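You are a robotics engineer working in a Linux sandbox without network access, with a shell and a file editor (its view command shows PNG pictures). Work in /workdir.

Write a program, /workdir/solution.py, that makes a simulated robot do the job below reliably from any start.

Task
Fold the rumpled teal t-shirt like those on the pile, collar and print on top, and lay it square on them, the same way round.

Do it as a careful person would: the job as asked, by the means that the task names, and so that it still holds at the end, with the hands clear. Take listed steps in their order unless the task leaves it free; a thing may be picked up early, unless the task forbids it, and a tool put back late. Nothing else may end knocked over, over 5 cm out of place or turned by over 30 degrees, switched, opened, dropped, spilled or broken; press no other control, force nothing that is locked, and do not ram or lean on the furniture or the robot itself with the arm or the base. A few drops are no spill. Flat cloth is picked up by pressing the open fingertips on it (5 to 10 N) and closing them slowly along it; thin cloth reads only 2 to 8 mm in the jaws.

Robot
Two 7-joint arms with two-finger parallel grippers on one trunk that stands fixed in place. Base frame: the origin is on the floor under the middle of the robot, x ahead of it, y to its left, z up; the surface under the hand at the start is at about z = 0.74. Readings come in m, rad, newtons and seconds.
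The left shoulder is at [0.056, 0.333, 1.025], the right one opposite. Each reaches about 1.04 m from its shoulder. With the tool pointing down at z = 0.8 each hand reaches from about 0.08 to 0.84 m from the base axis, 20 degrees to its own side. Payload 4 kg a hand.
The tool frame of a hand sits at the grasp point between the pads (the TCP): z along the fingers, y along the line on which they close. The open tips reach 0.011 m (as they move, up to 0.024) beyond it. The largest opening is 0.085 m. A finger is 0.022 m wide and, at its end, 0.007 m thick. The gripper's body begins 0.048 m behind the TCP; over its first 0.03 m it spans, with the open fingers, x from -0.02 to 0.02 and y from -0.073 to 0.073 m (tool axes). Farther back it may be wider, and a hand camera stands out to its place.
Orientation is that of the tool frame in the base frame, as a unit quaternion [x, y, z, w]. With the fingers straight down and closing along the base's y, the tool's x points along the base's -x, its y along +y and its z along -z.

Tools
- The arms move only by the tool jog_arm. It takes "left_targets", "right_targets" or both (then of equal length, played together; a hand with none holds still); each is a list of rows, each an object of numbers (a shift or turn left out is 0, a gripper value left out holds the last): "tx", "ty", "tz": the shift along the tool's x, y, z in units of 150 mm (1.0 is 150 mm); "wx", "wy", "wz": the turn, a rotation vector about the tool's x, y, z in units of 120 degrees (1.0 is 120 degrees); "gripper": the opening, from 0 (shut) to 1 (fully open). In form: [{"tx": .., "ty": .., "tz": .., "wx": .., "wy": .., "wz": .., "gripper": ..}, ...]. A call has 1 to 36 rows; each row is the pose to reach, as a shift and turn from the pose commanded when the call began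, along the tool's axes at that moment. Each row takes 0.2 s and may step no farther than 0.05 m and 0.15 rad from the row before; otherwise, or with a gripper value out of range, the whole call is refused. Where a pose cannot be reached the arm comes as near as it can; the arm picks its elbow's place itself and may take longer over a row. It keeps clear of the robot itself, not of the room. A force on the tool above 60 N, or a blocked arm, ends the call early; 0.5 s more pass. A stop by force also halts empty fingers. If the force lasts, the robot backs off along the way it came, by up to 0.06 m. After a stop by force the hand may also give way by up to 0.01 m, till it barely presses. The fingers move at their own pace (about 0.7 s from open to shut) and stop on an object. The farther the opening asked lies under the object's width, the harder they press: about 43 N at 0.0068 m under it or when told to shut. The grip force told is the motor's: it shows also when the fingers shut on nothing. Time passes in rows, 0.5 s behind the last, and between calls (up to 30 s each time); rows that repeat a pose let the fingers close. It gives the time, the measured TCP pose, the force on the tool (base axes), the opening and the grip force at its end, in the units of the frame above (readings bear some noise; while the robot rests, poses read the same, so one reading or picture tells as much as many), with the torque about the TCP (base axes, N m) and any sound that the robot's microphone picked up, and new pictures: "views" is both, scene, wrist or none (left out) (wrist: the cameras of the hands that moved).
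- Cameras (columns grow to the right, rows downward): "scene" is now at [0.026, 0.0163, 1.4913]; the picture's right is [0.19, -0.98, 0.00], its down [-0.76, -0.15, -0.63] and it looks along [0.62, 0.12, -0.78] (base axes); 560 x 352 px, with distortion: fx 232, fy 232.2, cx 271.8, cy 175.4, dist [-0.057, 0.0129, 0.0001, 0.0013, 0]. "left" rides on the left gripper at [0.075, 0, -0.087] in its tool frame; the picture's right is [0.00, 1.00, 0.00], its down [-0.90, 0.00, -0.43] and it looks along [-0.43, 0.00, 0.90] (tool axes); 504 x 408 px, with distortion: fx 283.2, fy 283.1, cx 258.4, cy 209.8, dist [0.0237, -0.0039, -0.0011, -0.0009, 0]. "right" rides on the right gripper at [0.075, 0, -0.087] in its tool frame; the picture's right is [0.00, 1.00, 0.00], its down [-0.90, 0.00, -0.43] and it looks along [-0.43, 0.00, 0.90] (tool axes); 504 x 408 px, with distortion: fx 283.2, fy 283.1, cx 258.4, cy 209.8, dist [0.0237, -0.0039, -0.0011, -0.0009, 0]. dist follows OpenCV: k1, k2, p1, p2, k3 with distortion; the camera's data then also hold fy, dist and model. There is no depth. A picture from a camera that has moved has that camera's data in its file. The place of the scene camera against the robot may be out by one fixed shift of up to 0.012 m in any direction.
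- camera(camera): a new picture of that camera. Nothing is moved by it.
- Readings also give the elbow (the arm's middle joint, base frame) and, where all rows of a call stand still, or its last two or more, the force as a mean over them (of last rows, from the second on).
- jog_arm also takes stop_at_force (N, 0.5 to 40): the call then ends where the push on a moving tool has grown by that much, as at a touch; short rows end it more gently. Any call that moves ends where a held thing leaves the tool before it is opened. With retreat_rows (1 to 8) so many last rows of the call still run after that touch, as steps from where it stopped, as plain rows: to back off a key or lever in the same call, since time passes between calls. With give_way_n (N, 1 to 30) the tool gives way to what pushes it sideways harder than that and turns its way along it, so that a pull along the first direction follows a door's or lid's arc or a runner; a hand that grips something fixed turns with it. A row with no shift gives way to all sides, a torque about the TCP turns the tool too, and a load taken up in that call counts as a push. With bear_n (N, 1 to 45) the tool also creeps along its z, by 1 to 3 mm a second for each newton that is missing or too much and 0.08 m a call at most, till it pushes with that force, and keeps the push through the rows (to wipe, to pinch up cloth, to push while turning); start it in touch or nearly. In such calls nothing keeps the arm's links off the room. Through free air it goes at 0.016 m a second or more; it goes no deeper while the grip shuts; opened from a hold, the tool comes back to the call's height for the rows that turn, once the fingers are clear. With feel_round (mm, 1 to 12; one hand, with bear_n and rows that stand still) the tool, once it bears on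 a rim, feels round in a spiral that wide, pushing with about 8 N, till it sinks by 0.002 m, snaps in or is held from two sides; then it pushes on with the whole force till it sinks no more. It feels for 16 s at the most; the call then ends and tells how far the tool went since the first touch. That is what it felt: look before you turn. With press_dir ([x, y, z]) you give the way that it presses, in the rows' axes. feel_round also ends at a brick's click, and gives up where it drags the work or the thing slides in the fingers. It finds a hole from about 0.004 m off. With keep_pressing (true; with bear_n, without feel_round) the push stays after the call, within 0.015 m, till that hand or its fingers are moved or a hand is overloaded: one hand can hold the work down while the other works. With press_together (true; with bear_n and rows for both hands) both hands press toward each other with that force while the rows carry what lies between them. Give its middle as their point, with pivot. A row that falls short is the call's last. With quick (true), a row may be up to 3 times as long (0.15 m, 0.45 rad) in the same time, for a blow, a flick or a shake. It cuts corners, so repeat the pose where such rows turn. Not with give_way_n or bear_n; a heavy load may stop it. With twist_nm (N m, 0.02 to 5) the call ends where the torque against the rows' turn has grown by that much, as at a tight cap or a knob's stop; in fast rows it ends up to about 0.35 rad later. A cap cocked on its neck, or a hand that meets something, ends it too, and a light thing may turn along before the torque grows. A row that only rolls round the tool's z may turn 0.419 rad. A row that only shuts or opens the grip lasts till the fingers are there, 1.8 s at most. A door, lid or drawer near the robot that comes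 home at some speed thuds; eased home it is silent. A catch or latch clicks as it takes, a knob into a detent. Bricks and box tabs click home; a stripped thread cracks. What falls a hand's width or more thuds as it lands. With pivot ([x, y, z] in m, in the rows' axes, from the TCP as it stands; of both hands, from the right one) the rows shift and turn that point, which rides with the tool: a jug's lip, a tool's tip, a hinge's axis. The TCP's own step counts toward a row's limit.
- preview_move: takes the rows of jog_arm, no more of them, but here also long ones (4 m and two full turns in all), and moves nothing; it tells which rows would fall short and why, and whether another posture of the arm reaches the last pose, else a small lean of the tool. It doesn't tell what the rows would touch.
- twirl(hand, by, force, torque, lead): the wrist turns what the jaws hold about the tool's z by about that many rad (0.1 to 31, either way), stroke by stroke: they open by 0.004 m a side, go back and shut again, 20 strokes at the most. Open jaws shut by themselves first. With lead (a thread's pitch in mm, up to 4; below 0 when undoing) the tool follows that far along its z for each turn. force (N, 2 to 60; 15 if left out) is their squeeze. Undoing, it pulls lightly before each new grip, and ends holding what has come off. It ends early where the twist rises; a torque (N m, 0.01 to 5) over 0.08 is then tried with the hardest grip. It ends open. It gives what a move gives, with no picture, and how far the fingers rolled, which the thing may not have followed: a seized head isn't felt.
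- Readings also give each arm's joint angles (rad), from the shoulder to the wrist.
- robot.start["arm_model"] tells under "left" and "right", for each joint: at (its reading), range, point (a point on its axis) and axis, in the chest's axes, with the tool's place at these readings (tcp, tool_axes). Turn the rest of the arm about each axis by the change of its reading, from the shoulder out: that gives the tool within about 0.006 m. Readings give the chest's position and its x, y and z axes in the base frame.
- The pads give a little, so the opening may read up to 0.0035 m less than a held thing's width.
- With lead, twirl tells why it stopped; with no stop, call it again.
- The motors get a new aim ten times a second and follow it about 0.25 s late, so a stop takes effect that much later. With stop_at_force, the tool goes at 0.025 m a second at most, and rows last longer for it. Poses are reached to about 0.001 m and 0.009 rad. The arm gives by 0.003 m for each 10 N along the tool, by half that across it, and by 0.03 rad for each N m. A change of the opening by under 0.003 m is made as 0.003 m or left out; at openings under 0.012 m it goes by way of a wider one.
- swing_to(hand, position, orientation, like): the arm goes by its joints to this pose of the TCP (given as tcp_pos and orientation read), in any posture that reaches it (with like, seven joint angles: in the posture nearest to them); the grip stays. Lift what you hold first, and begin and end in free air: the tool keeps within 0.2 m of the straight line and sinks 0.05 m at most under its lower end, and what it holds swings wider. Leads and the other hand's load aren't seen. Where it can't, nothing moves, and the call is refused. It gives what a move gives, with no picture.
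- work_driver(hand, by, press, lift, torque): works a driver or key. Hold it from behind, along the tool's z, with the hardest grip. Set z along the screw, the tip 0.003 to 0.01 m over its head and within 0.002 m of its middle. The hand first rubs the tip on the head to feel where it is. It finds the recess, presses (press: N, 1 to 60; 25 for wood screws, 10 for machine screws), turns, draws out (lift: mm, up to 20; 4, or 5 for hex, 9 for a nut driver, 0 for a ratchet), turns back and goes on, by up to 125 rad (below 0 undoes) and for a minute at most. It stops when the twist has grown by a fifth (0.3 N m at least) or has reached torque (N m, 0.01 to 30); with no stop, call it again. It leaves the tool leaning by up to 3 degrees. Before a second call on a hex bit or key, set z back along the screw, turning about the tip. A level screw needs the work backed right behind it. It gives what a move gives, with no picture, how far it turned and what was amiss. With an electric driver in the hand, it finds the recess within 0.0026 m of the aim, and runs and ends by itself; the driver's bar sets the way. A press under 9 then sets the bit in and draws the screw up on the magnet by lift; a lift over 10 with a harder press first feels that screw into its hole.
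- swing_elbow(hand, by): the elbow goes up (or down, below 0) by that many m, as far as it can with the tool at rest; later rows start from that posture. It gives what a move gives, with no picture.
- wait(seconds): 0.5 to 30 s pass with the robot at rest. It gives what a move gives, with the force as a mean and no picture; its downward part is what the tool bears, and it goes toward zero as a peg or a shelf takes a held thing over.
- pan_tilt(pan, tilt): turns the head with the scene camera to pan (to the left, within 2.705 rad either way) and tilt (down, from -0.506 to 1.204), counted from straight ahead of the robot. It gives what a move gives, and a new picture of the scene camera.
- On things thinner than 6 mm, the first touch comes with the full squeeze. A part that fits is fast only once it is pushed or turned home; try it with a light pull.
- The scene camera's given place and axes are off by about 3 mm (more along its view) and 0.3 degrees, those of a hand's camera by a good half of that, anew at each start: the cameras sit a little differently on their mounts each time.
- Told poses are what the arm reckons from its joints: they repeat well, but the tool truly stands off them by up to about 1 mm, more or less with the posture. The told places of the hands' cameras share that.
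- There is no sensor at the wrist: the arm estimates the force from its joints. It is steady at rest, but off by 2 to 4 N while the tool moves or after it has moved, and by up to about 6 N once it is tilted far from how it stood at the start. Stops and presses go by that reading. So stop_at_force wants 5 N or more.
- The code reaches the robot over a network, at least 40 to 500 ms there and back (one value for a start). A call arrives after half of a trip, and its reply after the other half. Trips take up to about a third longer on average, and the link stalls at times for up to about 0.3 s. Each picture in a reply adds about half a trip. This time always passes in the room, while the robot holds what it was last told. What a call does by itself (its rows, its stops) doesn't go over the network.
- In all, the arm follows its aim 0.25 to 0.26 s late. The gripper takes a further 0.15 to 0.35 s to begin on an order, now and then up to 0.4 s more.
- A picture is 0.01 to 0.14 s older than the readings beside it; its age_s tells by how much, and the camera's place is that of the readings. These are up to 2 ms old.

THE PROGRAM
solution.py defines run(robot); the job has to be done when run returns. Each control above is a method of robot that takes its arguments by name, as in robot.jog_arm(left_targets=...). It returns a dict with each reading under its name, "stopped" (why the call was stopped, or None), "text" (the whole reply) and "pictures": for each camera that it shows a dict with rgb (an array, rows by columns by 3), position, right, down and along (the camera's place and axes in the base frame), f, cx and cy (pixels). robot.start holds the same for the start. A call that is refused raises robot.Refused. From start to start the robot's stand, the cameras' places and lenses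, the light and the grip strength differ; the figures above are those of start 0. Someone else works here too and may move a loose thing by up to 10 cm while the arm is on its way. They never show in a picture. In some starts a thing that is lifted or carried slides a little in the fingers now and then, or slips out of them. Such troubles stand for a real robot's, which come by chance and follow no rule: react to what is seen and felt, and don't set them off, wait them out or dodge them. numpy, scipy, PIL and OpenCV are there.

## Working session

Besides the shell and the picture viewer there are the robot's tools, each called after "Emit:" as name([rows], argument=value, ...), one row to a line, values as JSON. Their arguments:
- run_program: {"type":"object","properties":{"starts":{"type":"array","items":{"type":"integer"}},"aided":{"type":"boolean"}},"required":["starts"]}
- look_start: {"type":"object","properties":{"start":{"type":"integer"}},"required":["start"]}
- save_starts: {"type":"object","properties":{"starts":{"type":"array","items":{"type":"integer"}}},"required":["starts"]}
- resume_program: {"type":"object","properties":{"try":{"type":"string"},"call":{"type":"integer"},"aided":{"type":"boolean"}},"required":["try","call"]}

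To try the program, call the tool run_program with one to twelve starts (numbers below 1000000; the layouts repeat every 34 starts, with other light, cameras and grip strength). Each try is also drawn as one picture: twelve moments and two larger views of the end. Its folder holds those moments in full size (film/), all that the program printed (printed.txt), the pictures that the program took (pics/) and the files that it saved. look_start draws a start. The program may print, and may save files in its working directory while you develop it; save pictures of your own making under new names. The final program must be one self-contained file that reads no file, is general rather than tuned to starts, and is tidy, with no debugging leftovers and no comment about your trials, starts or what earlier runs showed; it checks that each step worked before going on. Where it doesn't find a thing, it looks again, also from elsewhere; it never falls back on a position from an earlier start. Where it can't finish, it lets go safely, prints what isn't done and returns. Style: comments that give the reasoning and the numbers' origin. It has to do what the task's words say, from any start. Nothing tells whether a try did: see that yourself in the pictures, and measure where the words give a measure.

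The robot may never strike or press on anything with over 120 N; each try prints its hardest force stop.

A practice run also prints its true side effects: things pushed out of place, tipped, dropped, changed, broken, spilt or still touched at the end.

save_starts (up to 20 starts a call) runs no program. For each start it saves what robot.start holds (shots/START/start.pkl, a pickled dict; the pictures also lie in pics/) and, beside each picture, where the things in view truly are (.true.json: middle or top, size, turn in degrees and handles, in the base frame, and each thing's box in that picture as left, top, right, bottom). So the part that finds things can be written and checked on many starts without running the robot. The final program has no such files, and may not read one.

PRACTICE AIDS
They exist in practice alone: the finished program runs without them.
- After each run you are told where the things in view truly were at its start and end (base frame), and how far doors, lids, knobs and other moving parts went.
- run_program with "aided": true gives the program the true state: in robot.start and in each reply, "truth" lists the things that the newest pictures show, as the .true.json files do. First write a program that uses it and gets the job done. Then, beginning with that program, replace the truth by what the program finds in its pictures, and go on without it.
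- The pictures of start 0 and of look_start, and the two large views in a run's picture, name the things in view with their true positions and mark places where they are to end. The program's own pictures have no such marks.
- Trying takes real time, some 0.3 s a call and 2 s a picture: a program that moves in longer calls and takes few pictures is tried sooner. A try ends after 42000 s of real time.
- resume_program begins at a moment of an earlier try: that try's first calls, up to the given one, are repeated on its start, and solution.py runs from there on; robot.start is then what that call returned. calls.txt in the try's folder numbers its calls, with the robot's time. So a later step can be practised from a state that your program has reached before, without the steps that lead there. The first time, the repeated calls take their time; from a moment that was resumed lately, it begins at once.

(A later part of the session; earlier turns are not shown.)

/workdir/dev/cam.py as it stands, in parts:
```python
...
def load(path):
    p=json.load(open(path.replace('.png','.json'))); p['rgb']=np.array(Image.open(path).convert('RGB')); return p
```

View /workdir/runs/004_start1/film.png

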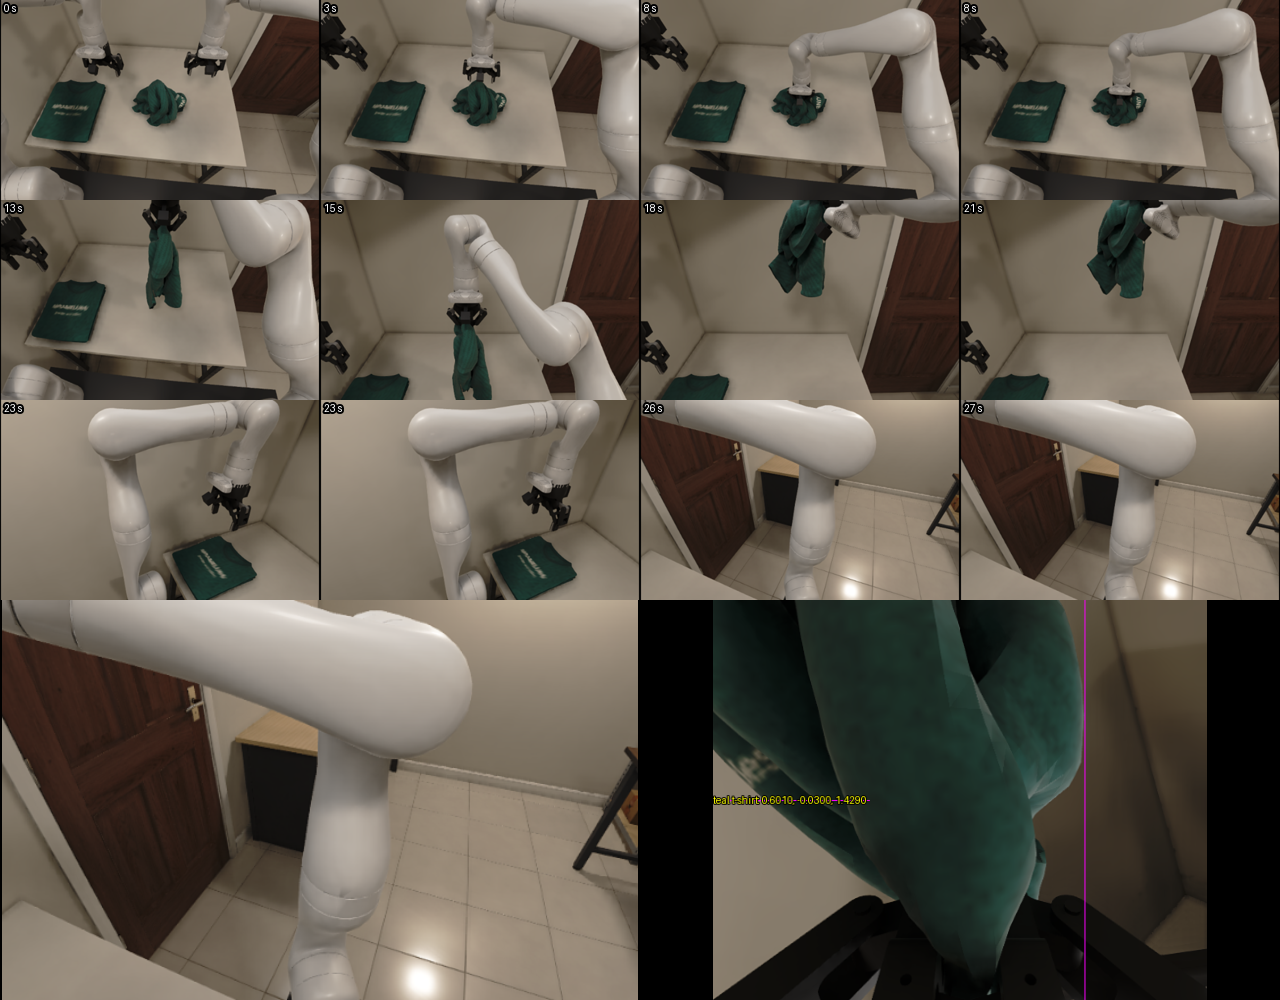

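```bash
cd /workdir; which gcc cc g++ clang tcc as ld rustc go node java perl make; python3 -c "
import pkgutil; print([m.name for m in pkgutil.iter_modules() if 'site-packages' in str(m.module_finder.path)])"; lscpu | egrep "Model name|Flags|MHz|^CPU\(s\)" | cut -c1-1500; df -h /workdir | tail -1
cd dev; python3 -c "
from cam import *
ims=[load(f'../runs/004_start1/pics/{n}.png')['rgb'] for n in ('001_right','000_right','000_left')]+[load(f'../shots/{s}/pics/000_{c}.png')['rgb'] for s,c in ((3,'right'),(7,'left'),(12,'left'))]
ims=[cv2.resize(((i/255.)**0.7*255).astype(np.uint8),None,fx=1.3,fy=1.3,interpolation=cv2.INTER_CUBIC) for i in ims]
Image.fromarray(np.vstack([np.hstack(ims[:3]),np.hstack(ims[3:])])).save('t.png')
"
```

```text
['OpenGL', 'PIL', 'absl', 'etils', 'fsspec', 'glfw', 'importlib_resources', 'mujoco', 'numpy', 'scipy', 'typing_extensions', 'zipp']
/dev/vda        252G  1.5G   80G   2% /which: no gcc in (/usr/local/sbin:/usr/local/bin:/usr/sbin:/usr/bin:/sbin:/bin)
which: no cc in (/usr/local/sbin:/usr/local/bin:/usr/sbin:/usr/bin:/sbin:/bin)
which: no g++ in (/usr/local/sbin:/usr/local/bin:/usr/sbin:/usr/bin:/sbin:/bin)
which: no clang in (/usr/local/sbin:/usr/local/bin:/usr/sbin:/usr/bin:/sbin:/bin)
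which: no tcc in (/usr/local/sbin:/usr/local/bin:/usr/sbin:/usr/bin:/sbin:/bin)
which: no as in (/usr/local/sbin:/usr/local/bin:/usr/sbin:/usr/bin:/sbin:/bin)
which: no ld in (/usr/local/sbin:/usr/local/bin:/usr/sbin:/usr/bin:/sbin:/bin)
which: no rustc in (/usr/local/sbin:/usr/local/bin:/usr/sbin:/usr/bin:/sbin:/bin)
which: no go in (/usr/local/sbin:/usr/local/bin:/usr/sbin:/usr/bin:/sbin:/bin)
which: no node in (/usr/local/sbin:/usr/local/bin:/usr/sbin:/usr/bin:/sbin:/bin)
which: no java in (/usr/local/sbin:/usr/local/bin:/usr/sbin:/usr/bin:/sbin:/bin)
which: no perl in (/usr/local/sbin:/usr/local/bin:/usr/sbin:/usr/bin:/sbin:/bin)
which: no make in (/usr/local/sbin:/usr/local/bin:/usr/sbin:/usr/bin:/sbin:/bin)
bash: lscpu: command not found
```

View /workdir/dev/t.png

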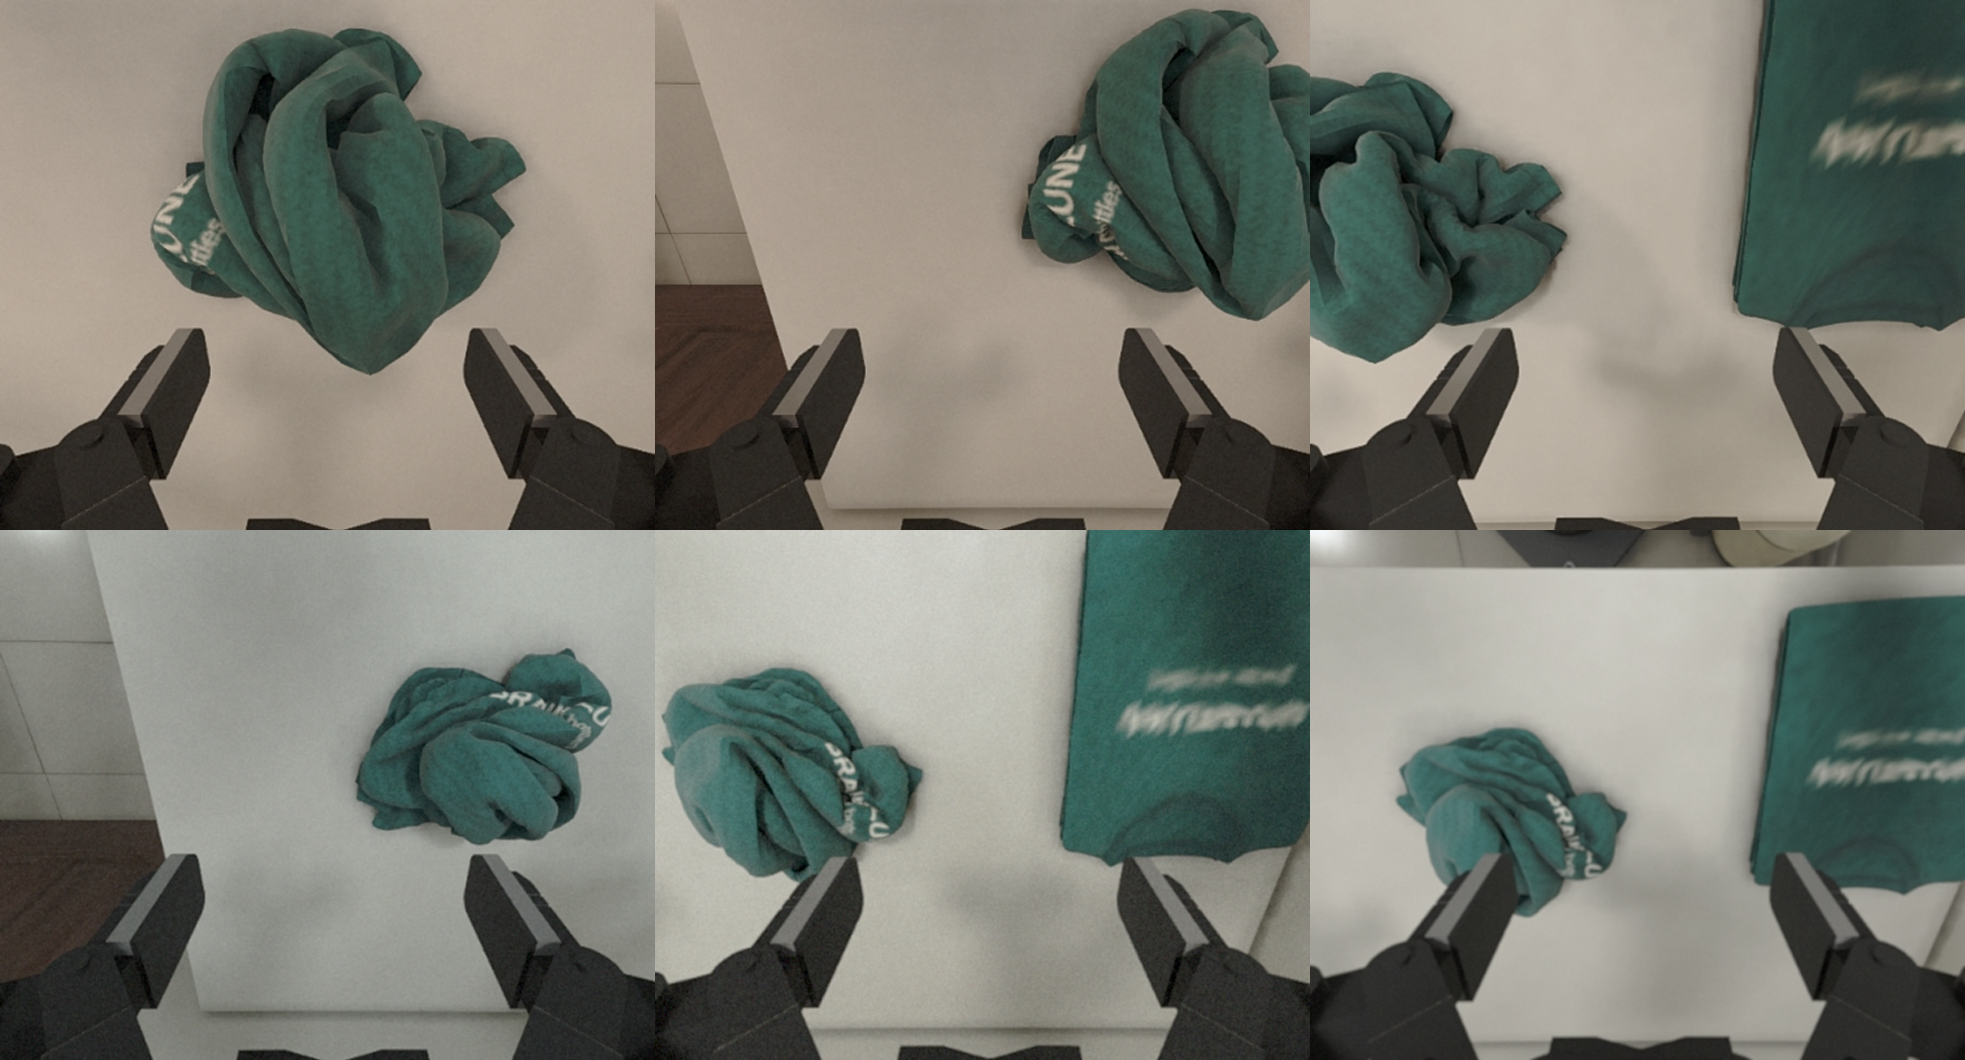

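Emit:
run_program(starts=[1,3,4,7,12,13], aided=true)

```text
start 1: the program ran to its end; ended at 27 s after 8 calls; force stops 0; side effects: crew shirt is still touched; picture: runs/005_start1/film.png
truly, at the start (base frame, m): teal t-shirt middle [0.512, 0.024, 0.781], its own corners (two of the hem, then the upper outer ends) [[0.489, 0.165, 0.742], [0.528, 0.031, 0.741], [0.404, 0.066, 0.743], [0.55, 0.121, 0.741]], the middle of its top edge [0.566, -0.105, 0.749], 13% lying open; folded teal t-shirt middle [0.454, 0.466, 0.769], turned -89.0 degrees; folded teal t-shirt middle [0.459, 0.472, 0.75], turned -91.0 degrees
truly, at the end (base frame, m): teal t-shirt middle [0.491, -0.27, 0.816], its own corners (two of the hem, then the upper outer ends) [[0.528, 0.04, 0.754], [0.476, -0.026, 0.742], [0.52, -0.286, 0.746], [0.524, -0.311, 0.741]], the middle of its top edge [0.482, -0.405, 0.94], 18% lying open; folded teal t-shirt middle [0.454, 0.466, 0.769], turned -89.0 degrees; folded teal t-shirt middle [0.459, 0.472, 0.75], turned -91.0 degrees
.0833]; left_orientation: [-0.003, 0.947, -0.248, 0.205]; left_wrist_force: [-0.3, 1.6, 1.1]; left_torque: [-0.09, 0.14, -0.15]; left_opening: 0.0851; left_grasp_force: 0.0; left_joint angles: [-2.014, 0.763, -2.068, 2.032, 0.208, 1.044, 3.04]; left_elbow: [-0.076
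[13.0 | 292] close L[0.3496, 0.3626, 1.0833] F[-0.3, 1.6, 1.2] o0.0851 R[0.5616, -0.0855, 0.7707] F[0.8, 0.9, 21.0] o0.0064 
   off right 0.0087 0.012 clock: 13.0; left_tcp_pos: [0.3496, 0.3626, 1.0833]; left_orientation: [-0.003, 0.947, -0.248, 0.205]; left_wrist_force: [-0.3, 1.6, 1.2]; left_mean force: [-0.27, 1.56, 1.16]; left_torque: [-0.09, 0.15, -0.14]; left_opening: 0.0851; left_grasp_force: 0.1; left_joint angles: [-2.012, 0.761, -2.068, 2.032, 0
   TRUTH {'name': 'teal t-shirt', 'centre': [0.513, 0.022, 0.78], 'corners': [[0.403, -0.009, 0.772], [0.563, -0.109, 0.741], [0.625, 0.061, 0.751], [0.486, 0.167, 0.753]], 'top_z': 0.88, 'own_corners': [[0.489, 0.165, 0.742], [0.528, 0.031, 0.741], [0.404, 0.065, 0.744], [0.55, 0.121, 0.741]], 'lies_open': 0.13, 'neck': [0.567, -0.101, 0.744]}
[18.6 | 681] up L[0.3499, 0.3628, 1.0832] F[-0.2, 1.2, 0.9] o0.0851 R[0.6099, -0.0442, 1.5642] F[-0.8, 2.2, -4.3] o0.0048 
   off right 0.0195 0.025 clock: 18.6; left_tcp_pos: [0.3499, 0.3628, 1.0832]; left_orientation: [-0.004, 0.947, -0.248, 0.205]; left_wrist_force: [-0.2, 1.2, 0.9]; left_torque: [-0.06, 0.14, -0.11]; left_opening: 0.0851; left_grasp_force: 0.0; left_joint angles: [-2.014, 0.761, -2.068, 2.032, 0.208, 1.044, 3.04]; left_elbow: [-0.07
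   TRUTH {'name': 'teal t-shirt', 'centre': [0.636, 0.005, 1.346], 'corners': [[0.572, 0.092, 1.058], [0.572, -0.085, 1.286], [0.709, -0.077, 1.281], [0.671, 0.094, 1.051]], 'top_z': 1.574, 'own_corners': [[0.671, 0.094, 1.051], [0.558, 0.065, 1.033], [0.679, 0.025, 1.306], [0.678, -0.066, 1.286]], 'lies_open': 0.09, 'neck': [0.632, -0.037, 1.537]}
[18.6 | 718] cam L[0.3499, 0.3628, 1.0832] F[-0.2, 1.2, 0.9] o0.0851 R[0.6099, -0.0442, 1.5642] F[-0.8, 2.2, -4.3] o0.0048 
[26.7 | 1121] lay L[0.3499, 0.3627, 1.0832] F[-0.8, 0.9, 0.7] o0.0851 R[0.5021, -0.398, 0.9987] F[-0.5, 0.4, -0.5] o0.0044 
   TRUTH {'name': 'teal t-shirt', 'centre': [0.491, -0.27, 0.816], 'corners': [[0.445, -0.006, 0.748], [0.462, -0.42, 0.87], [0.537, -0.395, 0.806], [0.546, 0.024, 0.764]], 'top_z': 1.007, 'own_corners': [[0.528, 0.04, 0.754], [0.476, -0.026, 0.742], [0.52, -0.286, 0.746], [0.524, -0.311, 0.741]], 'lies_open': 0.18, 'neck': [0.482, -0.404, 0.94]}
T1 1798601215.3462791

start 3: the program ran to its end; ended at 23 s after 8 calls; force stops 0; side effects: crew shirt is still touched; picture: runs/005_start3/film.png
truly, at the start (base frame, m): teal t-shirt middle [0.517, 0.078, 0.781], its own corners (two of the hem, then the upper outer ends) [[0.606, -0.034, 0.742], [0.507, 0.064, 0.741], [0.632, 0.094, 0.743], [0.531, -0.026, 0.741]], the middle of its top edge [0.407, 0.164, 0.749], 13% lying open; folded teal t-shirt middle [0.453, 0.516, 0.769], turned -89.0 degrees; folded teal t-shirt middle [0.459, 0.523, 0.75], turned -91.0 degrees
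truly, at the end (base frame, m): teal t-shirt middle [0.517, -0.259, 0.798], its own corners (two of the hem, then the upper outer ends) [[0.51, -0.415, 0.978], [0.564, -0.253, 0.741], [0.569, -0.014, 0.741], [0.533, -0.433, 0.891]], the middle of its top edge [0.569, -0.211, 0.763], 19% lying open; folded teal t-shirt middle [0.453, 0.516, 0.769], turned -89.0 degrees; folded teal t-shirt middle [0.459, 0.523, 0.75], turned -91.0 degrees
36]; left_orientation: [-0.001, 0.928, -0.288, 0.237]; left_wrist_force: [-0.1, 1.7, 0.4]; left_torque: [-0.22, -0.05, -0.22]; left_opening: 0.0853; left_grasp_force: 0.1; left_joint angles: [-2.032, 0.976, -2.176, 2.019, 0.302, 1.136, 2.943]; left_elbow: [-0.1
[10.8 | 179] close L[0.3254, 0.3835, 1.1036] F[-0.2, 1.8, 0.4] o0.0853 R[0.5961, -0.0194, 0.768] F[-0.3, 0.5, 13.6] o0.0027 
   off right 0.0055 0.008 clock: 10.8; left_tcp_pos: [0.3254, 0.3835, 1.1036]; left_orientation: [-0.001, 0.928, -0.288, 0.237]; left_wrist_force: [-0.2, 1.8, 0.4]; left_mean force: [-0.23, 1.89, 0.29]; left_torque: [-0.22, -0.05, -0.22]; left_opening: 0.0853; left_grasp_force: 0.1; left_joint angles: [-2.032, 0.976, -2.176, 2.019, 
   TRUTH {'name': 'teal t-shirt', 'centre': [0.519, 0.078, 0.78], 'corners': [[0.402, 0.158, 0.742], [0.438, -0.011, 0.751], [0.612, -0.028, 0.743], [0.584, 0.17, 0.793]], 'top_z': 0.879, 'own_corners': [[0.611, -0.03, 0.746], [0.507, 0.063, 0.741], [0.632, 0.094, 0.742], [0.532, -0.027, 0.741]], 'lies_open': 0.13, 'neck': [0.407, 0.164, 0.749]}
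[16.7 | 520] up L[0.3257, 0.3833, 1.1034] F[-0.3, 2.1, 0.1] o0.0853 R[0.6072, -0.0367, 1.7397] F[-2.1, 2.6, -0.1] o0.0023 
   off right 0.0183 0.017 clock: 16.7; left_tcp_pos: [0.3257, 0.3833, 1.1034]; left_orientation: [-0.002, 0.928, -0.289, 0.236]; left_wrist_force: [-0.3, 2.1, 0.1]; left_torque: [-0.27, -0.09, -0.21]; left_opening: 0.0853; left_grasp_force: 0.1; left_joint angles: [-2.03, 0.976, -2.176, 2.019, 0.302, 1.136, 2.943]; left_elbow: [-0.1
   TRUTH {'name': 'teal t-shirt', 'centre': [0.63, -0.015, 1.444], 'corners': [[0.559, -0.062, 1.167], [0.665, -0.109, 1.321], [0.725, 0.039, 1.296], [0.578, 0.047, 1.377]], 'top_z': 1.762, 'own_corners': [[0.634, -0.043, 1.751], [0.672, -0.103, 1.327], [0.618, -0.038, 1.066], [0.68, -0.06, 1.68]], 'lies_open': 0.07, 'neck': [0.659, -0.006, 1.343]}
[16.7 | 534] cam L[0.3257, 0.3833, 1.1034] F[-0.3, 2.1, 0.1] o0.0853 R[0.6072, -0.0367, 1.7397] F[-2.1, 2.6, -0.1] o0.0023 
[23.3 | 831] lay L[0.3257, 0.3831, 1.1035] F[-0.4, 1.6, 0.1] o0.0853 R[0.4987, -0.4003, 1.0] F[0.2, 0.4, 1.5] o0.0023 
   TRUTH {'name': 'teal t-shirt', 'centre': [0.518, -0.258, 0.798], 'corners': [[0.516, -0.015, 0.745], [0.485, -0.432, 0.846], [0.535, -0.443, 0.919], [0.608, -0.001, 0.747]], 'top_z': 0.988, 'own_corners': [[0.51, -0.415, 0.978], [0.564, -0.253, 0.741], [0.569, -0.014, 0.741], [0.529, -0.437, 0.892]], 'lies_open': 0.19, 'neck': [0.569, -0.211, 0.763]}
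T1 1798600924.4538677

start 4: the program ran to its end; ended at 37 s after 8 calls; force stops 0; side effects: crew shirt is still touched; picture: runs/005_start4/film.png
truly, at the start (base frame, m): teal t-shirt middle [0.468, 0.027, 0.781], its own corners (two of the hem, then the upper outer ends) [[0.504, -0.111, 0.742], [0.453, 0.017, 0.741], [0.579, -0.005, 0.743], [0.439, -0.074, 0.741]], the middle of its top edge [0.402, 0.15, 0.749], 13% lying open; folded teal t-shirt middle [0.404, 0.466, 0.769], turned -89.0 degrees; folded teal t-shirt middle [0.409, 0.472, 0.75], turned -91.0 degrees
truly, at the end (base frame, m): teal t-shirt middle [0.523, -0.162, 0.773], its own corners (two of the hem, then the upper outer ends) [[0.475, -0.4, 0.689], [0.533, -0.393, 0.837], [0.591, 0.017, 0.741], [0.59, -0.093, 0.741]], the middle of its top edge [0.51, 0.125, 0.75], 29% lying open; folded teal t-shirt middle [0.404, 0.466, 0.769], turned -89.0 degrees; folded teal t-shirt middle [0.409, 0.472, 0.75], turned -91.0 degrees
0853 R[0.5637, -0.0012, 0.7708] F[-1.4, -4.7, 19.1] o0.0044 
   off right 0.0084 0.007 clock: 22.2; left_tcp_pos: [0.3415, 0.3635, 1.1145]; left_orientation: [-0.003, 0.936, -0.271, 0.224]; left_wrist_force: [-1.9, 0.6, 1.6]; left_mean force: [-1.91, 0.52, 1.64]; left_torque: [0.04, -0.2, 0.07]; left_opening: 0.0853; left_grasp_force: 0.1; left_joint angles: [-2.072, 0.796, -2.135, 1.988, 0.1
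   TRUTH {'name': 'teal t-shirt', 'centre': [0.472, 0.025, 0.778], 'corners': [[0.364, -0.032, 0.747], [0.506, -0.117, 0.753], [0.573, 0.076, 0.774], [0.395, 0.147, 0.742]], 'top_z': 0.871, 'own_corners': [[0.504, -0.114, 0.742], [0.453, 0.017, 0.741], [0.574, -0.004, 0.741], [0.438, -0.076, 0.741]], 'lies_open': 0.13, 'neck': [0.402, 0.15, 0.749]}
[28.4 | 1223] up L[0.3417, 0.3639, 1.1144] F[-0.8, 0.0, 1.5] o0.0853 R[0.6024, -0.0443, 1.738] F[0.8, 1.4, -1.6] o0.0036 
   off right 0.0135 0.016 clock: 28.4; left_tcp_pos: [0.3417, 0.3639, 1.1144]; left_orientation: [-0.004, 0.936, -0.271, 0.223]; left_wrist_force: [-0.8, 0.0, 1.5]; left_torque: [0.07, -0.08, -0.02]; left_opening: 0.0853; left_grasp_force: 0.1; left_joint angles: [-2.072, 0.796, -2.135, 1.988, 0.159, 1.096, 3.054]; left_elbow: [-0.0
   TRUTH {'name': 'teal t-shirt', 'centre': [0.624, -0.024, 1.432], 'corners': [[0.59, 0.06, 1.36], [0.585, -0.121, 1.399], [0.688, -0.148, 1.272], [0.675, 0.071, 1.437]], 'top_z': 1.748, 'own_corners': [[0.557, 0.011, 1.431], [0.564, -0.067, 1.653], [0.625, -0.041, 1.714], [0.595, -0.04, 1.046]], 'lies_open': 0.08, 'neck': [0.675, -0.133, 1.345]}
[28.4 | 1238] cam L[0.3417, 0.3639, 1.1144] F[-0.8, 0.0, 1.5] o0.0853 R[0.6024, -0.0443, 1.738] F[0.8, 1.4, -1.6] o0.0036 
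[36.8 | 1396] lay L[0.3418, 0.3641, 1.1144] F[-2.2, 0.6, 1.7] o0.0853 R[0.5017, -0.395, 0.9985] F[0.5, 0.9, -1.1] o0.002 
   off right 0.0055 0.006 clock: 36.8; left_tcp_pos: [0.3418, 0.3641, 1.1144]; left_orientation: [-0.004, 0.936, -0.271, 0.223]; left_wrist_force: [-2.2, 0.6, 1.7]; left_torque: [0.05, -0.25, 0.03]; left_opening: 0.0853; left_grasp_force: 0.0; left_joint angles: [-2.072, 0.794, -2.135, 1.988, 0.159, 1.096, 3.054]; left_elbow: [-0.09
   TRUTH {'name': 'teal t-shirt', 'centre': [0.523, -0.162, 0.773], 'corners': [[0.473, -0.42, 0.792], [0.559, -0.412, 0.77], [0.581, 0.122, 0.745], [0.436, 0.125, 0.75]], 'top_z': 0.991, 'own_corners': [[0.475, -0.4, 0.69], [0.532, -0.394, 0.837], [0.591, 0.017, 0.741], [0.59, -0.093, 0.741]], 'lies_open': 0.29, 'neck': [0.51, 0.125, 0.75]}
T1 1798601490.1748326

start 7: the program crashed; ended at 22 s after 8 calls; force stops 0; side effects: crew shirt is still touched; picture: runs/005_start7/film.png
truly, at the start (base frame, m): teal t-shirt middle [0.569, 0.025, 0.781], its own corners (two of the hem, then the upper outer ends) [[0.535, -0.114, 0.742], [0.551, 0.024, 0.741], [0.652, -0.055, 0.743], [0.496, -0.05, 0.741]], the middle of its top edge [0.568, 0.165, 0.749], 13% lying open; folded teal t-shirt middle [0.504, 0.466, 0.769], turned -89.0 degrees; folded teal t-shirt middle [0.509, 0.472, 0.75], turned -91.0 degrees
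truly, at the end (base frame, m): teal t-shirt middle [0.577, 0.02, 0.782], its own corners (two of the hem, then the upper outer ends) [[0.536, -0.136, 0.793], [0.552, 0.018, 0.742], [0.661, -0.054, 0.744], [0.505, -0.076, 0.741]], the middle of its top edge [0.571, 0.162, 0.75], 13% lying open; folded teal t-shirt middle [0.504, 0.466, 0.769], turned -89.0 degrees; folded teal t-shirt middle [0.509, 0.472, 0.75], turned -91.0 degrees
 0.07]; left_opening: 0.0088; left_grasp_force: 5.8; left_joint angles: [-0.229, 1.583, -1.724, 1.468, 1.595, 1.716, 3.065]; left_elbow: [0.46
   off right 0.4999 0.233 clock: 19.5; left_tcp_pos: [0.5678, 0.1431, 0.7702]; left_orientation: [0.548, 0.837, -0.004, 0.001]; left_wrist_force: [-1.4, -0.3, 11.3]; left_torque: [-0.24, 0.36, 0.07]; left_opening: 0.0088; left_grasp_force: 5.8; left_joint angles: [-0.229, 1.583, -1.724, 1.468, 1.595, 1.716, 3.065]; left_elbow: [0.46
   TRUTH {'name': 'teal t-shirt', 'centre': [0.572, 0.021, 0.78], 'corners': [[0.455, 0.042, 0.742], [0.536, -0.123, 0.767], [0.683, 0.013, 0.771], [0.575, 0.164, 0.741]], 'top_z': 0.88, 'own_corners': [[0.536, -0.123, 0.767], [0.551, 0.022, 0.741], [0.655, -0.055, 0.742], [0.501, -0.061, 0.741]], 'lies_open': 0.13, 'neck': [0.572, 0.157, 0.744]}
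[21.9 | 898] stretch L[0.5664, 0.1539, 0.7801] F[1.4, -0.8, -2.2] o0.0046 R[0.543, -0.1212, 0.8145] F[-0.8, 0.4, -1.0] o0.0035 
   off left 0.3444 0.016 clock: 21.9; left_tcp_pos: [0.5664, 0.1539, 0.7801]; left_orientation: [0.543, 0.84, 0.0, -0.003]; left_wrist_force: [1.4, -0.8, -2.2]; left_torque: [0.12, 0.36, 0.05]; left_opening: 0.0046; left_grasp_force: 33.8; left_joint angles: [-0.248, 1.555, -1.714, 1.477, 1.566, 1.721, 3.06]; left_elbow: [0.4651, 0
   off right 0.3217 0.0 clock: 21.9; left_tcp_pos: [0.5664, 0.1539, 0.7801]; left_orientation: [0.543, 0.84, 0.0, -0.003]; left_wrist_force: [1.4, -0.8, -2.2]; left_torque: [0.12, 0.36, 0.05]; left_opening: 0.0046; left_grasp_force: 33.8; left_joint angles: [-0.248, 1.555, -1.714, 1.477, 1.566, 1.721, 3.06]; left_elbow: [0.4651, 0
Traceback (most recent call last):
  File "solution.py", line 116, in run
    r=b.go(left=((0.55,0.36,1.25),),right=((0.55,-0.34,1.25),),step=0.01,tag='stretch',views='both'); b.truth()
  File "solution.py", line 63, in go
    return s.play(paths,tag,**kw)
           ~~~~~~^^^^^^^^^^^^^^^^
  File "solution.py", line 35, in play
    rep=s.took(s.r.jog_arm(**a,**kw),tag)
               ~~~~~~~~~~~^^^^^^^^^^
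Refused: row 1 steps farther than a row can; nothing moved

start 12: the program crashed; ended at 9 s after 5 calls; force stops 0; side effects: none; picture: runs/005_start12/film.png
truly, at the start (base frame, m): teal t-shirt middle [0.569, 0.025, 0.781], its own corners (two of the hem, then the upper outer ends) [[0.536, -0.114, 0.742], [0.551, 0.024, 0.741], [0.652, -0.055, 0.743], [0.496, -0.05, 0.741]], the middle of its top edge [0.568, 0.165, 0.749], 13% lying open; folded teal t-shirt middle [0.504, 0.466, 0.769], turned -89.0 degrees; folded teal t-shirt middle [0.509, 0.472, 0.75], turned -91.0 degrees
truly, at the end (base frame, m): teal t-shirt middle [0.569, 0.025, 0.781], its own corners (two of the hem, then the upper outer ends) [[0.536, -0.114, 0.742], [0.551, 0.024, 0.741], [0.652, -0.055, 0.743], [0.496, -0.05, 0.741]], the middle of its top edge [0.568, 0.165, 0.749], 13% lying open; folded teal t-shirt middle [0.504, 0.466, 0.769], turned -89.0 degrees; folded teal t-shirt middle [0.509, 0.472, 0.75], turned -91.0 degrees
03, 0.793], [0.56, 0.165, 0.742]], 'top_z': 0.881, 'own_corners': [[0.536, -0.114, 0.742], [0.551, 0.024, 0.741], [0.652, -0.055, 0.743], [0.496, -0.05, 0.741]], 'lies_open': 0.13, 'neck': [0.568, 0.165, 0.749]}
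[6.8 | 19] down L[0.5422, 0.1511, 0.8952] F[0.2, 2.6, -1.1] o0.0448 R[0.6283, -0.0553, 0.8475] F[1.5, 0.3, 1.0] o0.0448 
   off left 0.1278 0.003 clock: 6.8; left_tcp_pos: [0.5422, 0.1511, 0.8952]; left_orientation: [0.579, 0.816, 0.001, 0.002]; left_wrist_force: [0.2, 2.6, -1.1]; left_torque: [-0.29, 0.12, -0.05]; left_opening: 0.0448; left_grasp_force: 0.1; left_joint angles: [-0.176, 1.517, -2.049, 1.473, 1.566, 2.051, 3.065]; left_elbow: [0.471, 
   off right 0.079 0.01 clock: 6.8; left_tcp_pos: [0.5422, 0.1511, 0.8952]; left_orientation: [0.579, 0.816, 0.001, 0.002]; left_wrist_force: [0.2, 2.6, -1.1]; left_torque: [-0.29, 0.12, -0.05]; left_opening: 0.0448; left_grasp_force: 0.1; left_joint angles: [-0.176, 1.517, -2.049, 1.473, 1.566, 2.051, 3.065]; left_elbow: [0.471, 
[8.8 | 30] press L[0.5455, 0.1506, 0.8704] F[-1.2, 1.4, 0.6] o0.0448 R[0.6302, -0.052, 0.8285] F[1.1, 0.6, 1.9] o0.0448 
   off left 0.1126 0.009 clock: 8.8; left_tcp_pos: [0.5455, 0.1506, 0.8704]; left_orientation: [0.575, 0.818, 0.0, 0.002]; left_wrist_force: [-1.2, 1.4, 0.6]; left_torque: [-0.34, -0.08, 0.02]; left_opening: 0.0448; left_grasp_force: 0.2; left_joint angles: [-0.175, 1.574, -2.053, 1.492, 1.621, 2.049, 3.063]; left_elbow: [0.4722, 0
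   off right 0.0695 0.002 clock: 8.8; left_tcp_pos: [0.5455, 0.1506, 0.8704]; left_orientation: [0.575, 0.818, 0.0, 0.002]; left_wrist_force: [-1.2, 1.4, 0.6]; left_torque: [-0.34, -0.08, 0.02]; left_opening: 0.0448; left_grasp_force: 0.2; left_joint angles: [-0.175, 1.574, -2.053, 1.492, 1.621, 2.049, 3.063]; left_elbow: [0.4722, 0
Traceback (most recent call last):
  File "solution.py", line 106, in run
    r=b.play(P,'close',views='wrist'); b.truth()
  File "solution.py", line 35, in play
    rep=s.took(s.r.jog_arm(**a,**kw),tag)
               ~~~~~~~~~~~^^^^^^^^^^
Refused: row 1 steps farther than a row can; nothing moved

start 13: the program ran to its end; ended at 25 s after 8 calls; force stops 0; side effects: crew shirt is still touched; picture: runs/005_start13/film.png
truly, at the start (base frame, m): teal t-shirt middle [0.518, 0.078, 0.781], its own corners (two of the hem, then the upper outer ends) [[0.59, -0.046, 0.742], [0.506, 0.065, 0.741], [0.633, 0.078, 0.743], [0.517, -0.027, 0.741]], the middle of its top edge [0.42, 0.178, 0.749], 13% lying open; folded teal t-shirt middle [0.454, 0.516, 0.769], turned -89.0 degrees; folded teal t-shirt middle [0.459, 0.522, 0.75], turned -91.0 degrees
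truly, at the end (base frame, m): teal t-shirt middle [0.537, 0.303, 0.82], its own corners (two of the hem, then the upper outer ends) [[0.594, 0.041, 0.754], [0.568, 0.119, 0.742], [0.479, 0.274, 0.741], [0.475, 0.233, 0.748]], the middle of its top edge [0.449, 0.403, 0.926], 17% lying open; folded teal t-shirt middle [0.454, 0.516, 0.769], turned -89.0 degrees; folded teal t-shirt middle [0.459, 0.522, 0.75], turned -91.0 degrees
5] o0.0088 R[0.2502, -0.4493, 1.1505] F[-2.6, 0.6, 1.2] o0.0851 
   off left 0.011 0.015 clock: 14.3; left_tcp_pos: [0.4471, 0.1517, 0.7733]; left_orientation: [0.386, 0.922, 0.004, 0.012]; left_wrist_force: [-0.6, 3.1, 41.5]; left_mean force: [-0.61, 3.09, 41.27]; left_torque: [0.16, -0.18, -0.03]; left_opening: 0.0088; left_grasp_force: 41.9; left_joint angles: [-0.178, 0.953, -0.988, 1.922, 
   TRUTH {'name': 'teal t-shirt', 'centre': [0.516, 0.079, 0.777], 'corners': [[0.415, 0.174, 0.742], [0.425, -0.007, 0.751], [0.595, -0.047, 0.752], [0.592, 0.163, 0.788]], 'top_z': 0.878, 'own_corners': [[0.59, -0.046, 0.742], [0.505, 0.063, 0.741], [0.633, 0.08, 0.743], [0.518, -0.029, 0.741]], 'lies_open': 0.13, 'neck': [0.422, 0.179, 0.747]}
[19.0 | 756] up L[0.6155, 0.0499, 1.5565] F[-1.9, -1.8, -1.1] o0.0068 R[0.251, -0.449, 1.1504] F[-2.5, 0.5, 1.1] o0.0851 
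   off left 0.0282 0.032 clock: 19.0; left_tcp_pos: [0.6155, 0.0499, 1.5565]; left_orientation: [0.302, 0.72, -0.056, 0.622]; left_wrist_force: [-1.9, -1.8, -1.1]; left_torque: [-0.02, 0.29, 0.17]; left_opening: 0.0068; left_grasp_force: 35.1; left_joint angles: [-0.237, 0.454, -1.695, 0.763, 1.211, 1.084, 3.037]; left_elbow: [0.23
   TRUTH {'name': 'teal t-shirt', 'centre': [0.669, 0.008, 1.381], 'corners': [[0.597, -0.072, 1.382], [0.739, -0.077, 1.371], [0.754, 0.08, 1.144], [0.65, 0.116, 1.366]], 'top_z': 1.593, 'own_corners': [[0.658, -0.045, 1.086], [0.683, 0.023, 1.087], [0.621, -0.02, 1.314], [0.631, -0.081, 1.326]], 'lies_open': 0.08, 'neck': [0.608, 0.034, 1.493]}
[19.0 | 765] cam L[0.6155, 0.0499, 1.5565] F[-1.9, -1.8, -1.1] o0.0068 R[0.251, -0.449, 1.1504] F[-2.5, 0.5, 1.1] o0.0851 
[25.3 | 1111] lay L[0.5019, 0.3962, 0.9976] F[-0.5, -2.7, -0.1] o0.0065 R[0.251, -0.4491, 1.1504] F[-2.9, 1.2, 1.3] o0.0851 
   off left 0.0049 0.013 clock: 25.3; left_tcp_pos: [0.5019, 0.3962, 0.9976]; left_orientation: [0.384, 0.924, -0.001, 0.005]; left_wrist_force: [-0.5, -2.7, -0.1]; left_torque: [0.34, -0.17, -0.05]; left_opening: 0.0065; left_grasp_force: 35.2; left_joint angles: [-0.817, 1.19, -1.965, 1.539, 1.176, 1.937, 3.054]; left_elbow: [0.3
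   TRUTH {'name': 'teal t-shirt', 'centre': [0.537, 0.303, 0.82], 'corners': [[0.435, 0.398, 0.932], [0.594, 0.041, 0.754], [0.659, 0.121, 0.75], [0.541, 0.423, 0.86]], 'top_z': 0.996, 'own_corners': [[0.594, 0.041, 0.754], [0.568, 0.119, 0.742], [0.479, 0.274, 0.741], [0.474, 0.234, 0.748]], 'lies_open': 0.17, 'neck': [0.449, 0.402, 0.926]}
T1 1798601205.3264112
```

```bash
cd /workdir; for s in 1 3 4 7 12 13; do echo == $s; grep "^T[01]\|^\[" runs/005_start$s/printed.txt | cut -c1-170; done
```

```text
== 1
T0 1798600094.1759908
[1.5 | 4] pan L[0.4874, 0.2415, 0.993] F[0.3, -0.1, -0.1] o0.0851 R[0.5267, -0.1338, 0.9871] F[-0.2, 0.1, 0.0] o0.0851 
[5.3 | 15] above L[0.3507, 0.3633, 1.0836] F[-0.1, 1.8, 1.3] o0.0851 R[0.544, -0.1056, 0.9357] F[0.5, 0.0, 1.1] o0.0541 stopped in row 7 (left hand): the arm was blocked;
[7.7 | 40] down L[0.3499, 0.3628, 1.0833] F[-0.3, 1.6, 1.1] o0.0851 R[0.5584, -0.0869, 0.7714] F[0.8, 1.1, 2.4] o0.0453 
[9.2 | 89] press L[0.3498, 0.3626, 1.0833] F[-0.3, 1.6, 1.1] o0.0851 R[0.5604, -0.0843, 0.7677] F[0.4, 2.9, 9.6] o0.046 
[13.0 | 292] close L[0.3496, 0.3626, 1.0833] F[-0.3, 1.6, 1.2] o0.0851 R[0.5616, -0.0855, 0.7707] F[0.8, 0.9, 21.0] o0.0064 
[18.6 | 681] up L[0.3499, 0.3628, 1.0832] F[-0.2, 1.2, 0.9] o0.0851 R[0.6099, -0.0442, 1.5642] F[-0.8, 2.2, -4.3] o0.0048 
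[18.6 | 718] cam L[0.3499, 0.3628, 1.0832] F[-0.2, 1.2, 0.9] o0.0851 R[0.6099, -0.0442, 1.5642] F[-0.8, 2.2, -4.3] o0.0048 
[26.7 | 1121] lay L[0.3499, 0.3627, 1.0832] F[-0.8, 0.9, 0.7] o0.0851 R[0.5021, -0.398, 0.9987] F[-0.5, 0.4, -0.5] o0.0044 
T1 1798601215.3462791
== 3
T0 1798600093.4354024
[1.4 | 4] pan L[0.486, 0.2434, 1.0049] F[-0.1, -0.1, -0.2] o0.0853 R[0.4521, -0.0829, 1.0775] F[0.0, 0.1, 0.1] o0.0853 
[4.8 | 14] above L[0.3258, 0.3842, 1.1032] F[0.0, 2.2, 0.5] o0.0853 R[0.5485, -0.0388, 0.9561] F[0.7, 0.0, -2.5] o0.0496 stopped in row 8 (left hand): the arm was blocked
[6.5 | 28] down L[0.3256, 0.3836, 1.1036] F[-0.1, 2.0, 0.5] o0.0853 R[0.5955, -0.0193, 0.7713] F[0.4, 0.1, 0.8] o0.0456 
[7.7 | 59] press L[0.3255, 0.3836, 1.1036] F[-0.1, 1.7, 0.4] o0.0853 R[0.596, -0.019, 0.7662] F[0.5, 0.1, 7.3] o0.046 
[10.8 | 179] close L[0.3254, 0.3835, 1.1036] F[-0.2, 1.8, 0.4] o0.0853 R[0.5961, -0.0194, 0.768] F[-0.3, 0.5, 13.6] o0.0027 
[16.7 | 520] up L[0.3257, 0.3833, 1.1034] F[-0.3, 2.1, 0.1] o0.0853 R[0.6072, -0.0367, 1.7397] F[-2.1, 2.6, -0.1] o0.0023 
[16.7 | 534] cam L[0.3257, 0.3833, 1.1034] F[-0.3, 2.1, 0.1] o0.0853 R[0.6072, -0.0367, 1.7397] F[-2.1, 2.6, -0.1] o0.0023 
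[23.3 | 831] lay L[0.3257, 0.3831, 1.1035] F[-0.4, 1.6, 0.1] o0.0853 R[0.4987, -0.4003, 1.0] F[0.2, 0.4, 1.5] o0.0023 
T1 1798600924.4538677
== 4
T0 1798600094.3147106
[1.5 | 4] pan L[0.5, 0.2132, 1.0565] F[-0.1, -0.3, 0.3] o0.0853 R[0.5276, -0.1299, 0.9742] F[0.2, -0.1, -0.2] o0.0853 
[5.2 | 15] above L[0.342, 0.3638, 1.1143] F[-1.3, 0.0, 1.3] o0.0853 R[0.548, -0.0462, 0.9264] F[2.3, 0.8, 0.1] o0.0492 stopped in row 8 (left hand): the arm was blocked; 
[7.3 | 36] down L[0.3416, 0.3638, 1.1144] F[-2.0, 0.4, 1.6] o0.0853 R[0.5644, -0.0002, 0.7724] F[-0.3, -2.6, 4.4] o0.0452 
[9.4 | 112] press L[0.3416, 0.3638, 1.1144] F[-2.0, 0.7, 1.5] o0.0853 R[0.565, 0.0013, 0.7652] F[1.3, -0.1, 9.2] o0.0532 
[22.2 | 952] close L[0.3415, 0.3635, 1.1145] F[-1.9, 0.6, 1.6] o0.0853 R[0.5637, -0.0012, 0.7708] F[-1.4, -4.7, 19.1] o0.0044 
[28.4 | 1223] up L[0.3417, 0.3639, 1.1144] F[-0.8, 0.0, 1.5] o0.0853 R[0.6024, -0.0443, 1.738] F[0.8, 1.4, -1.6] o0.0036 
[28.4 | 1238] cam L[0.3417, 0.3639, 1.1144] F[-0.8, 0.0, 1.5] o0.0853 R[0.6024, -0.0443, 1.738] F[0.8, 1.4, -1.6] o0.0036 
[36.8 | 1396] lay L[0.3418, 0.3641, 1.1144] F[-2.2, 0.6, 1.7] o0.0853 R[0.5017, -0.395, 0.9985] F[0.5, 0.9, -1.1] o0.002 
T1 1798601490.1748326
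== 7
T0 1798600094.4067829
[1.4 | 4] pan L[0.4851, 0.2452, 1.0613] F[-0.1, 0.0, -0.2] o0.0851 R[0.506, -0.1978, 1.0507] F[-0.1, -0.7, 0.4] o0.0851 
[4.9 | 14] above L[0.5462, 0.1694, 0.9395] F[1.7, 0.7, 0.0] o0.0514 R[0.5338, -0.1136, 0.9255] F[-0.2, -0.8, 2.0] o0.0525 
[6.8 | 26] down L[0.5607, 0.1536, 0.822] F[0.9, 1.0, -0.7] o0.0455 R[0.5377, -0.1004, 0.8083] F[-0.8, 1.3, 0.8] o0.0451 
[9.3 | 81] press L[0.5649, 0.1518, 0.7882] F[1.4, 0.2, -0.2] o0.0455 R[0.5389, -0.0978, 0.7787] F[-1.2, 0.6, 0.8] o0.0451 
[17.6 | 618] close L[0.5677, 0.1431, 0.7702] F[-1.2, -0.5, 11.1] o0.0088 R[0.5396, -0.0955, 0.7683] F[-1.6, 1.1, 10.0] o0.0063 
[19.5 | 743] up L[0.5678, 0.1431, 0.7702] F[-1.4, -0.3, 11.3] o0.0088 R[0.5429, -0.1083, 0.7884] F[-1.5, -0.5, 2.5] o0.0035 
[21.9 | 898] stretch L[0.5664, 0.1539, 0.7801] F[1.4, -0.8, -2.2] o0.0046 R[0.543, -0.1212, 0.8145] F[-0.8, 0.4, -1.0] o0.0035 
== 12
T0 1798600093.3342745
[1.4 | 4] pan L[0.4193, 0.1903, 1.0765] F[0.0, 0.0, 0.0] o0.0851 R[0.5063, -0.1962, 1.0474] F[-0.1, 0.0, -0.1] o0.0851 
[4.8 | 14] above L[0.5352, 0.1538, 0.9358] F[1.2, 1.3, 0.9] o0.0515 R[0.6169, -0.0679, 0.9246] F[-0.4, -0.6, 0.1] o0.052 
[6.8 | 19] down L[0.5422, 0.1511, 0.8952] F[0.2, 2.6, -1.1] o0.0448 R[0.6283, -0.0553, 0.8475] F[1.5, 0.3, 1.0] o0.0448 
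[8.8 | 30] press L[0.5455, 0.1506, 0.8704] F[-1.2, 1.4, 0.6] o0.0448 R[0.6302, -0.052, 0.8285] F[1.1, 0.6, 1.9] o0.0448 
== 13
T0 1798600094.3653443
[1.3 | 4] pan L[0.4722, 0.2691, 1.0083] F[0.1, 0.0, 0.0] o0.0851 R[0.4459, -0.1127, 1.0514] F[0.1, 0.0, 0.0] o0.0851 
[7.5 | 21] above L[0.444, 0.153, 0.8998] F[-0.4, -0.6, 1.2] o0.0452 R[0.251, -0.449, 1.1504] F[-2.8, 0.4, 1.2] o0.0851 
[8.8 | 44] down L[0.4444, 0.1525, 0.7724] F[-0.8, -0.4, 9.1] o0.0455 R[0.251, -0.4491, 1.1505] F[-2.4, 0.7, 1.2] o0.0851 
[10.6 | 124] press L[0.4463, 0.1527, 0.7686] F[-0.3, 1.1, 17.1] o0.0468 R[0.2508, -0.4491, 1.1506] F[-2.6, 0.5, 1.2] o0.0851 
[14.3 | 398] close L[0.4471, 0.1517, 0.7733] F[-0.6, 3.1, 41.5] o0.0088 R[0.2502, -0.4493, 1.1505] F[-2.6, 0.6, 1.2] o0.0851 
[19.0 | 756] up L[0.6155, 0.0499, 1.5565] F[-1.9, -1.8, -1.1] o0.0068 R[0.251, -0.449, 1.1504] F[-2.5, 0.5, 1.1] o0.0851 
[19.0 | 765] cam L[0.6155, 0.0499, 1.5565] F[-1.9, -1.8, -1.1] o0.0068 R[0.251, -0.449, 1.1504] F[-2.5, 0.5, 1.1] o0.0851 
[25.3 | 1111] lay L[0.5019, 0.3962, 0.9976] F[-0.5, -2.7, -0.1] o0.0065 R[0.251, -0.4491, 1.1504] F[-2.9, 1.2, 1.3] o0.0851 
T1 1798601205.3264112
```

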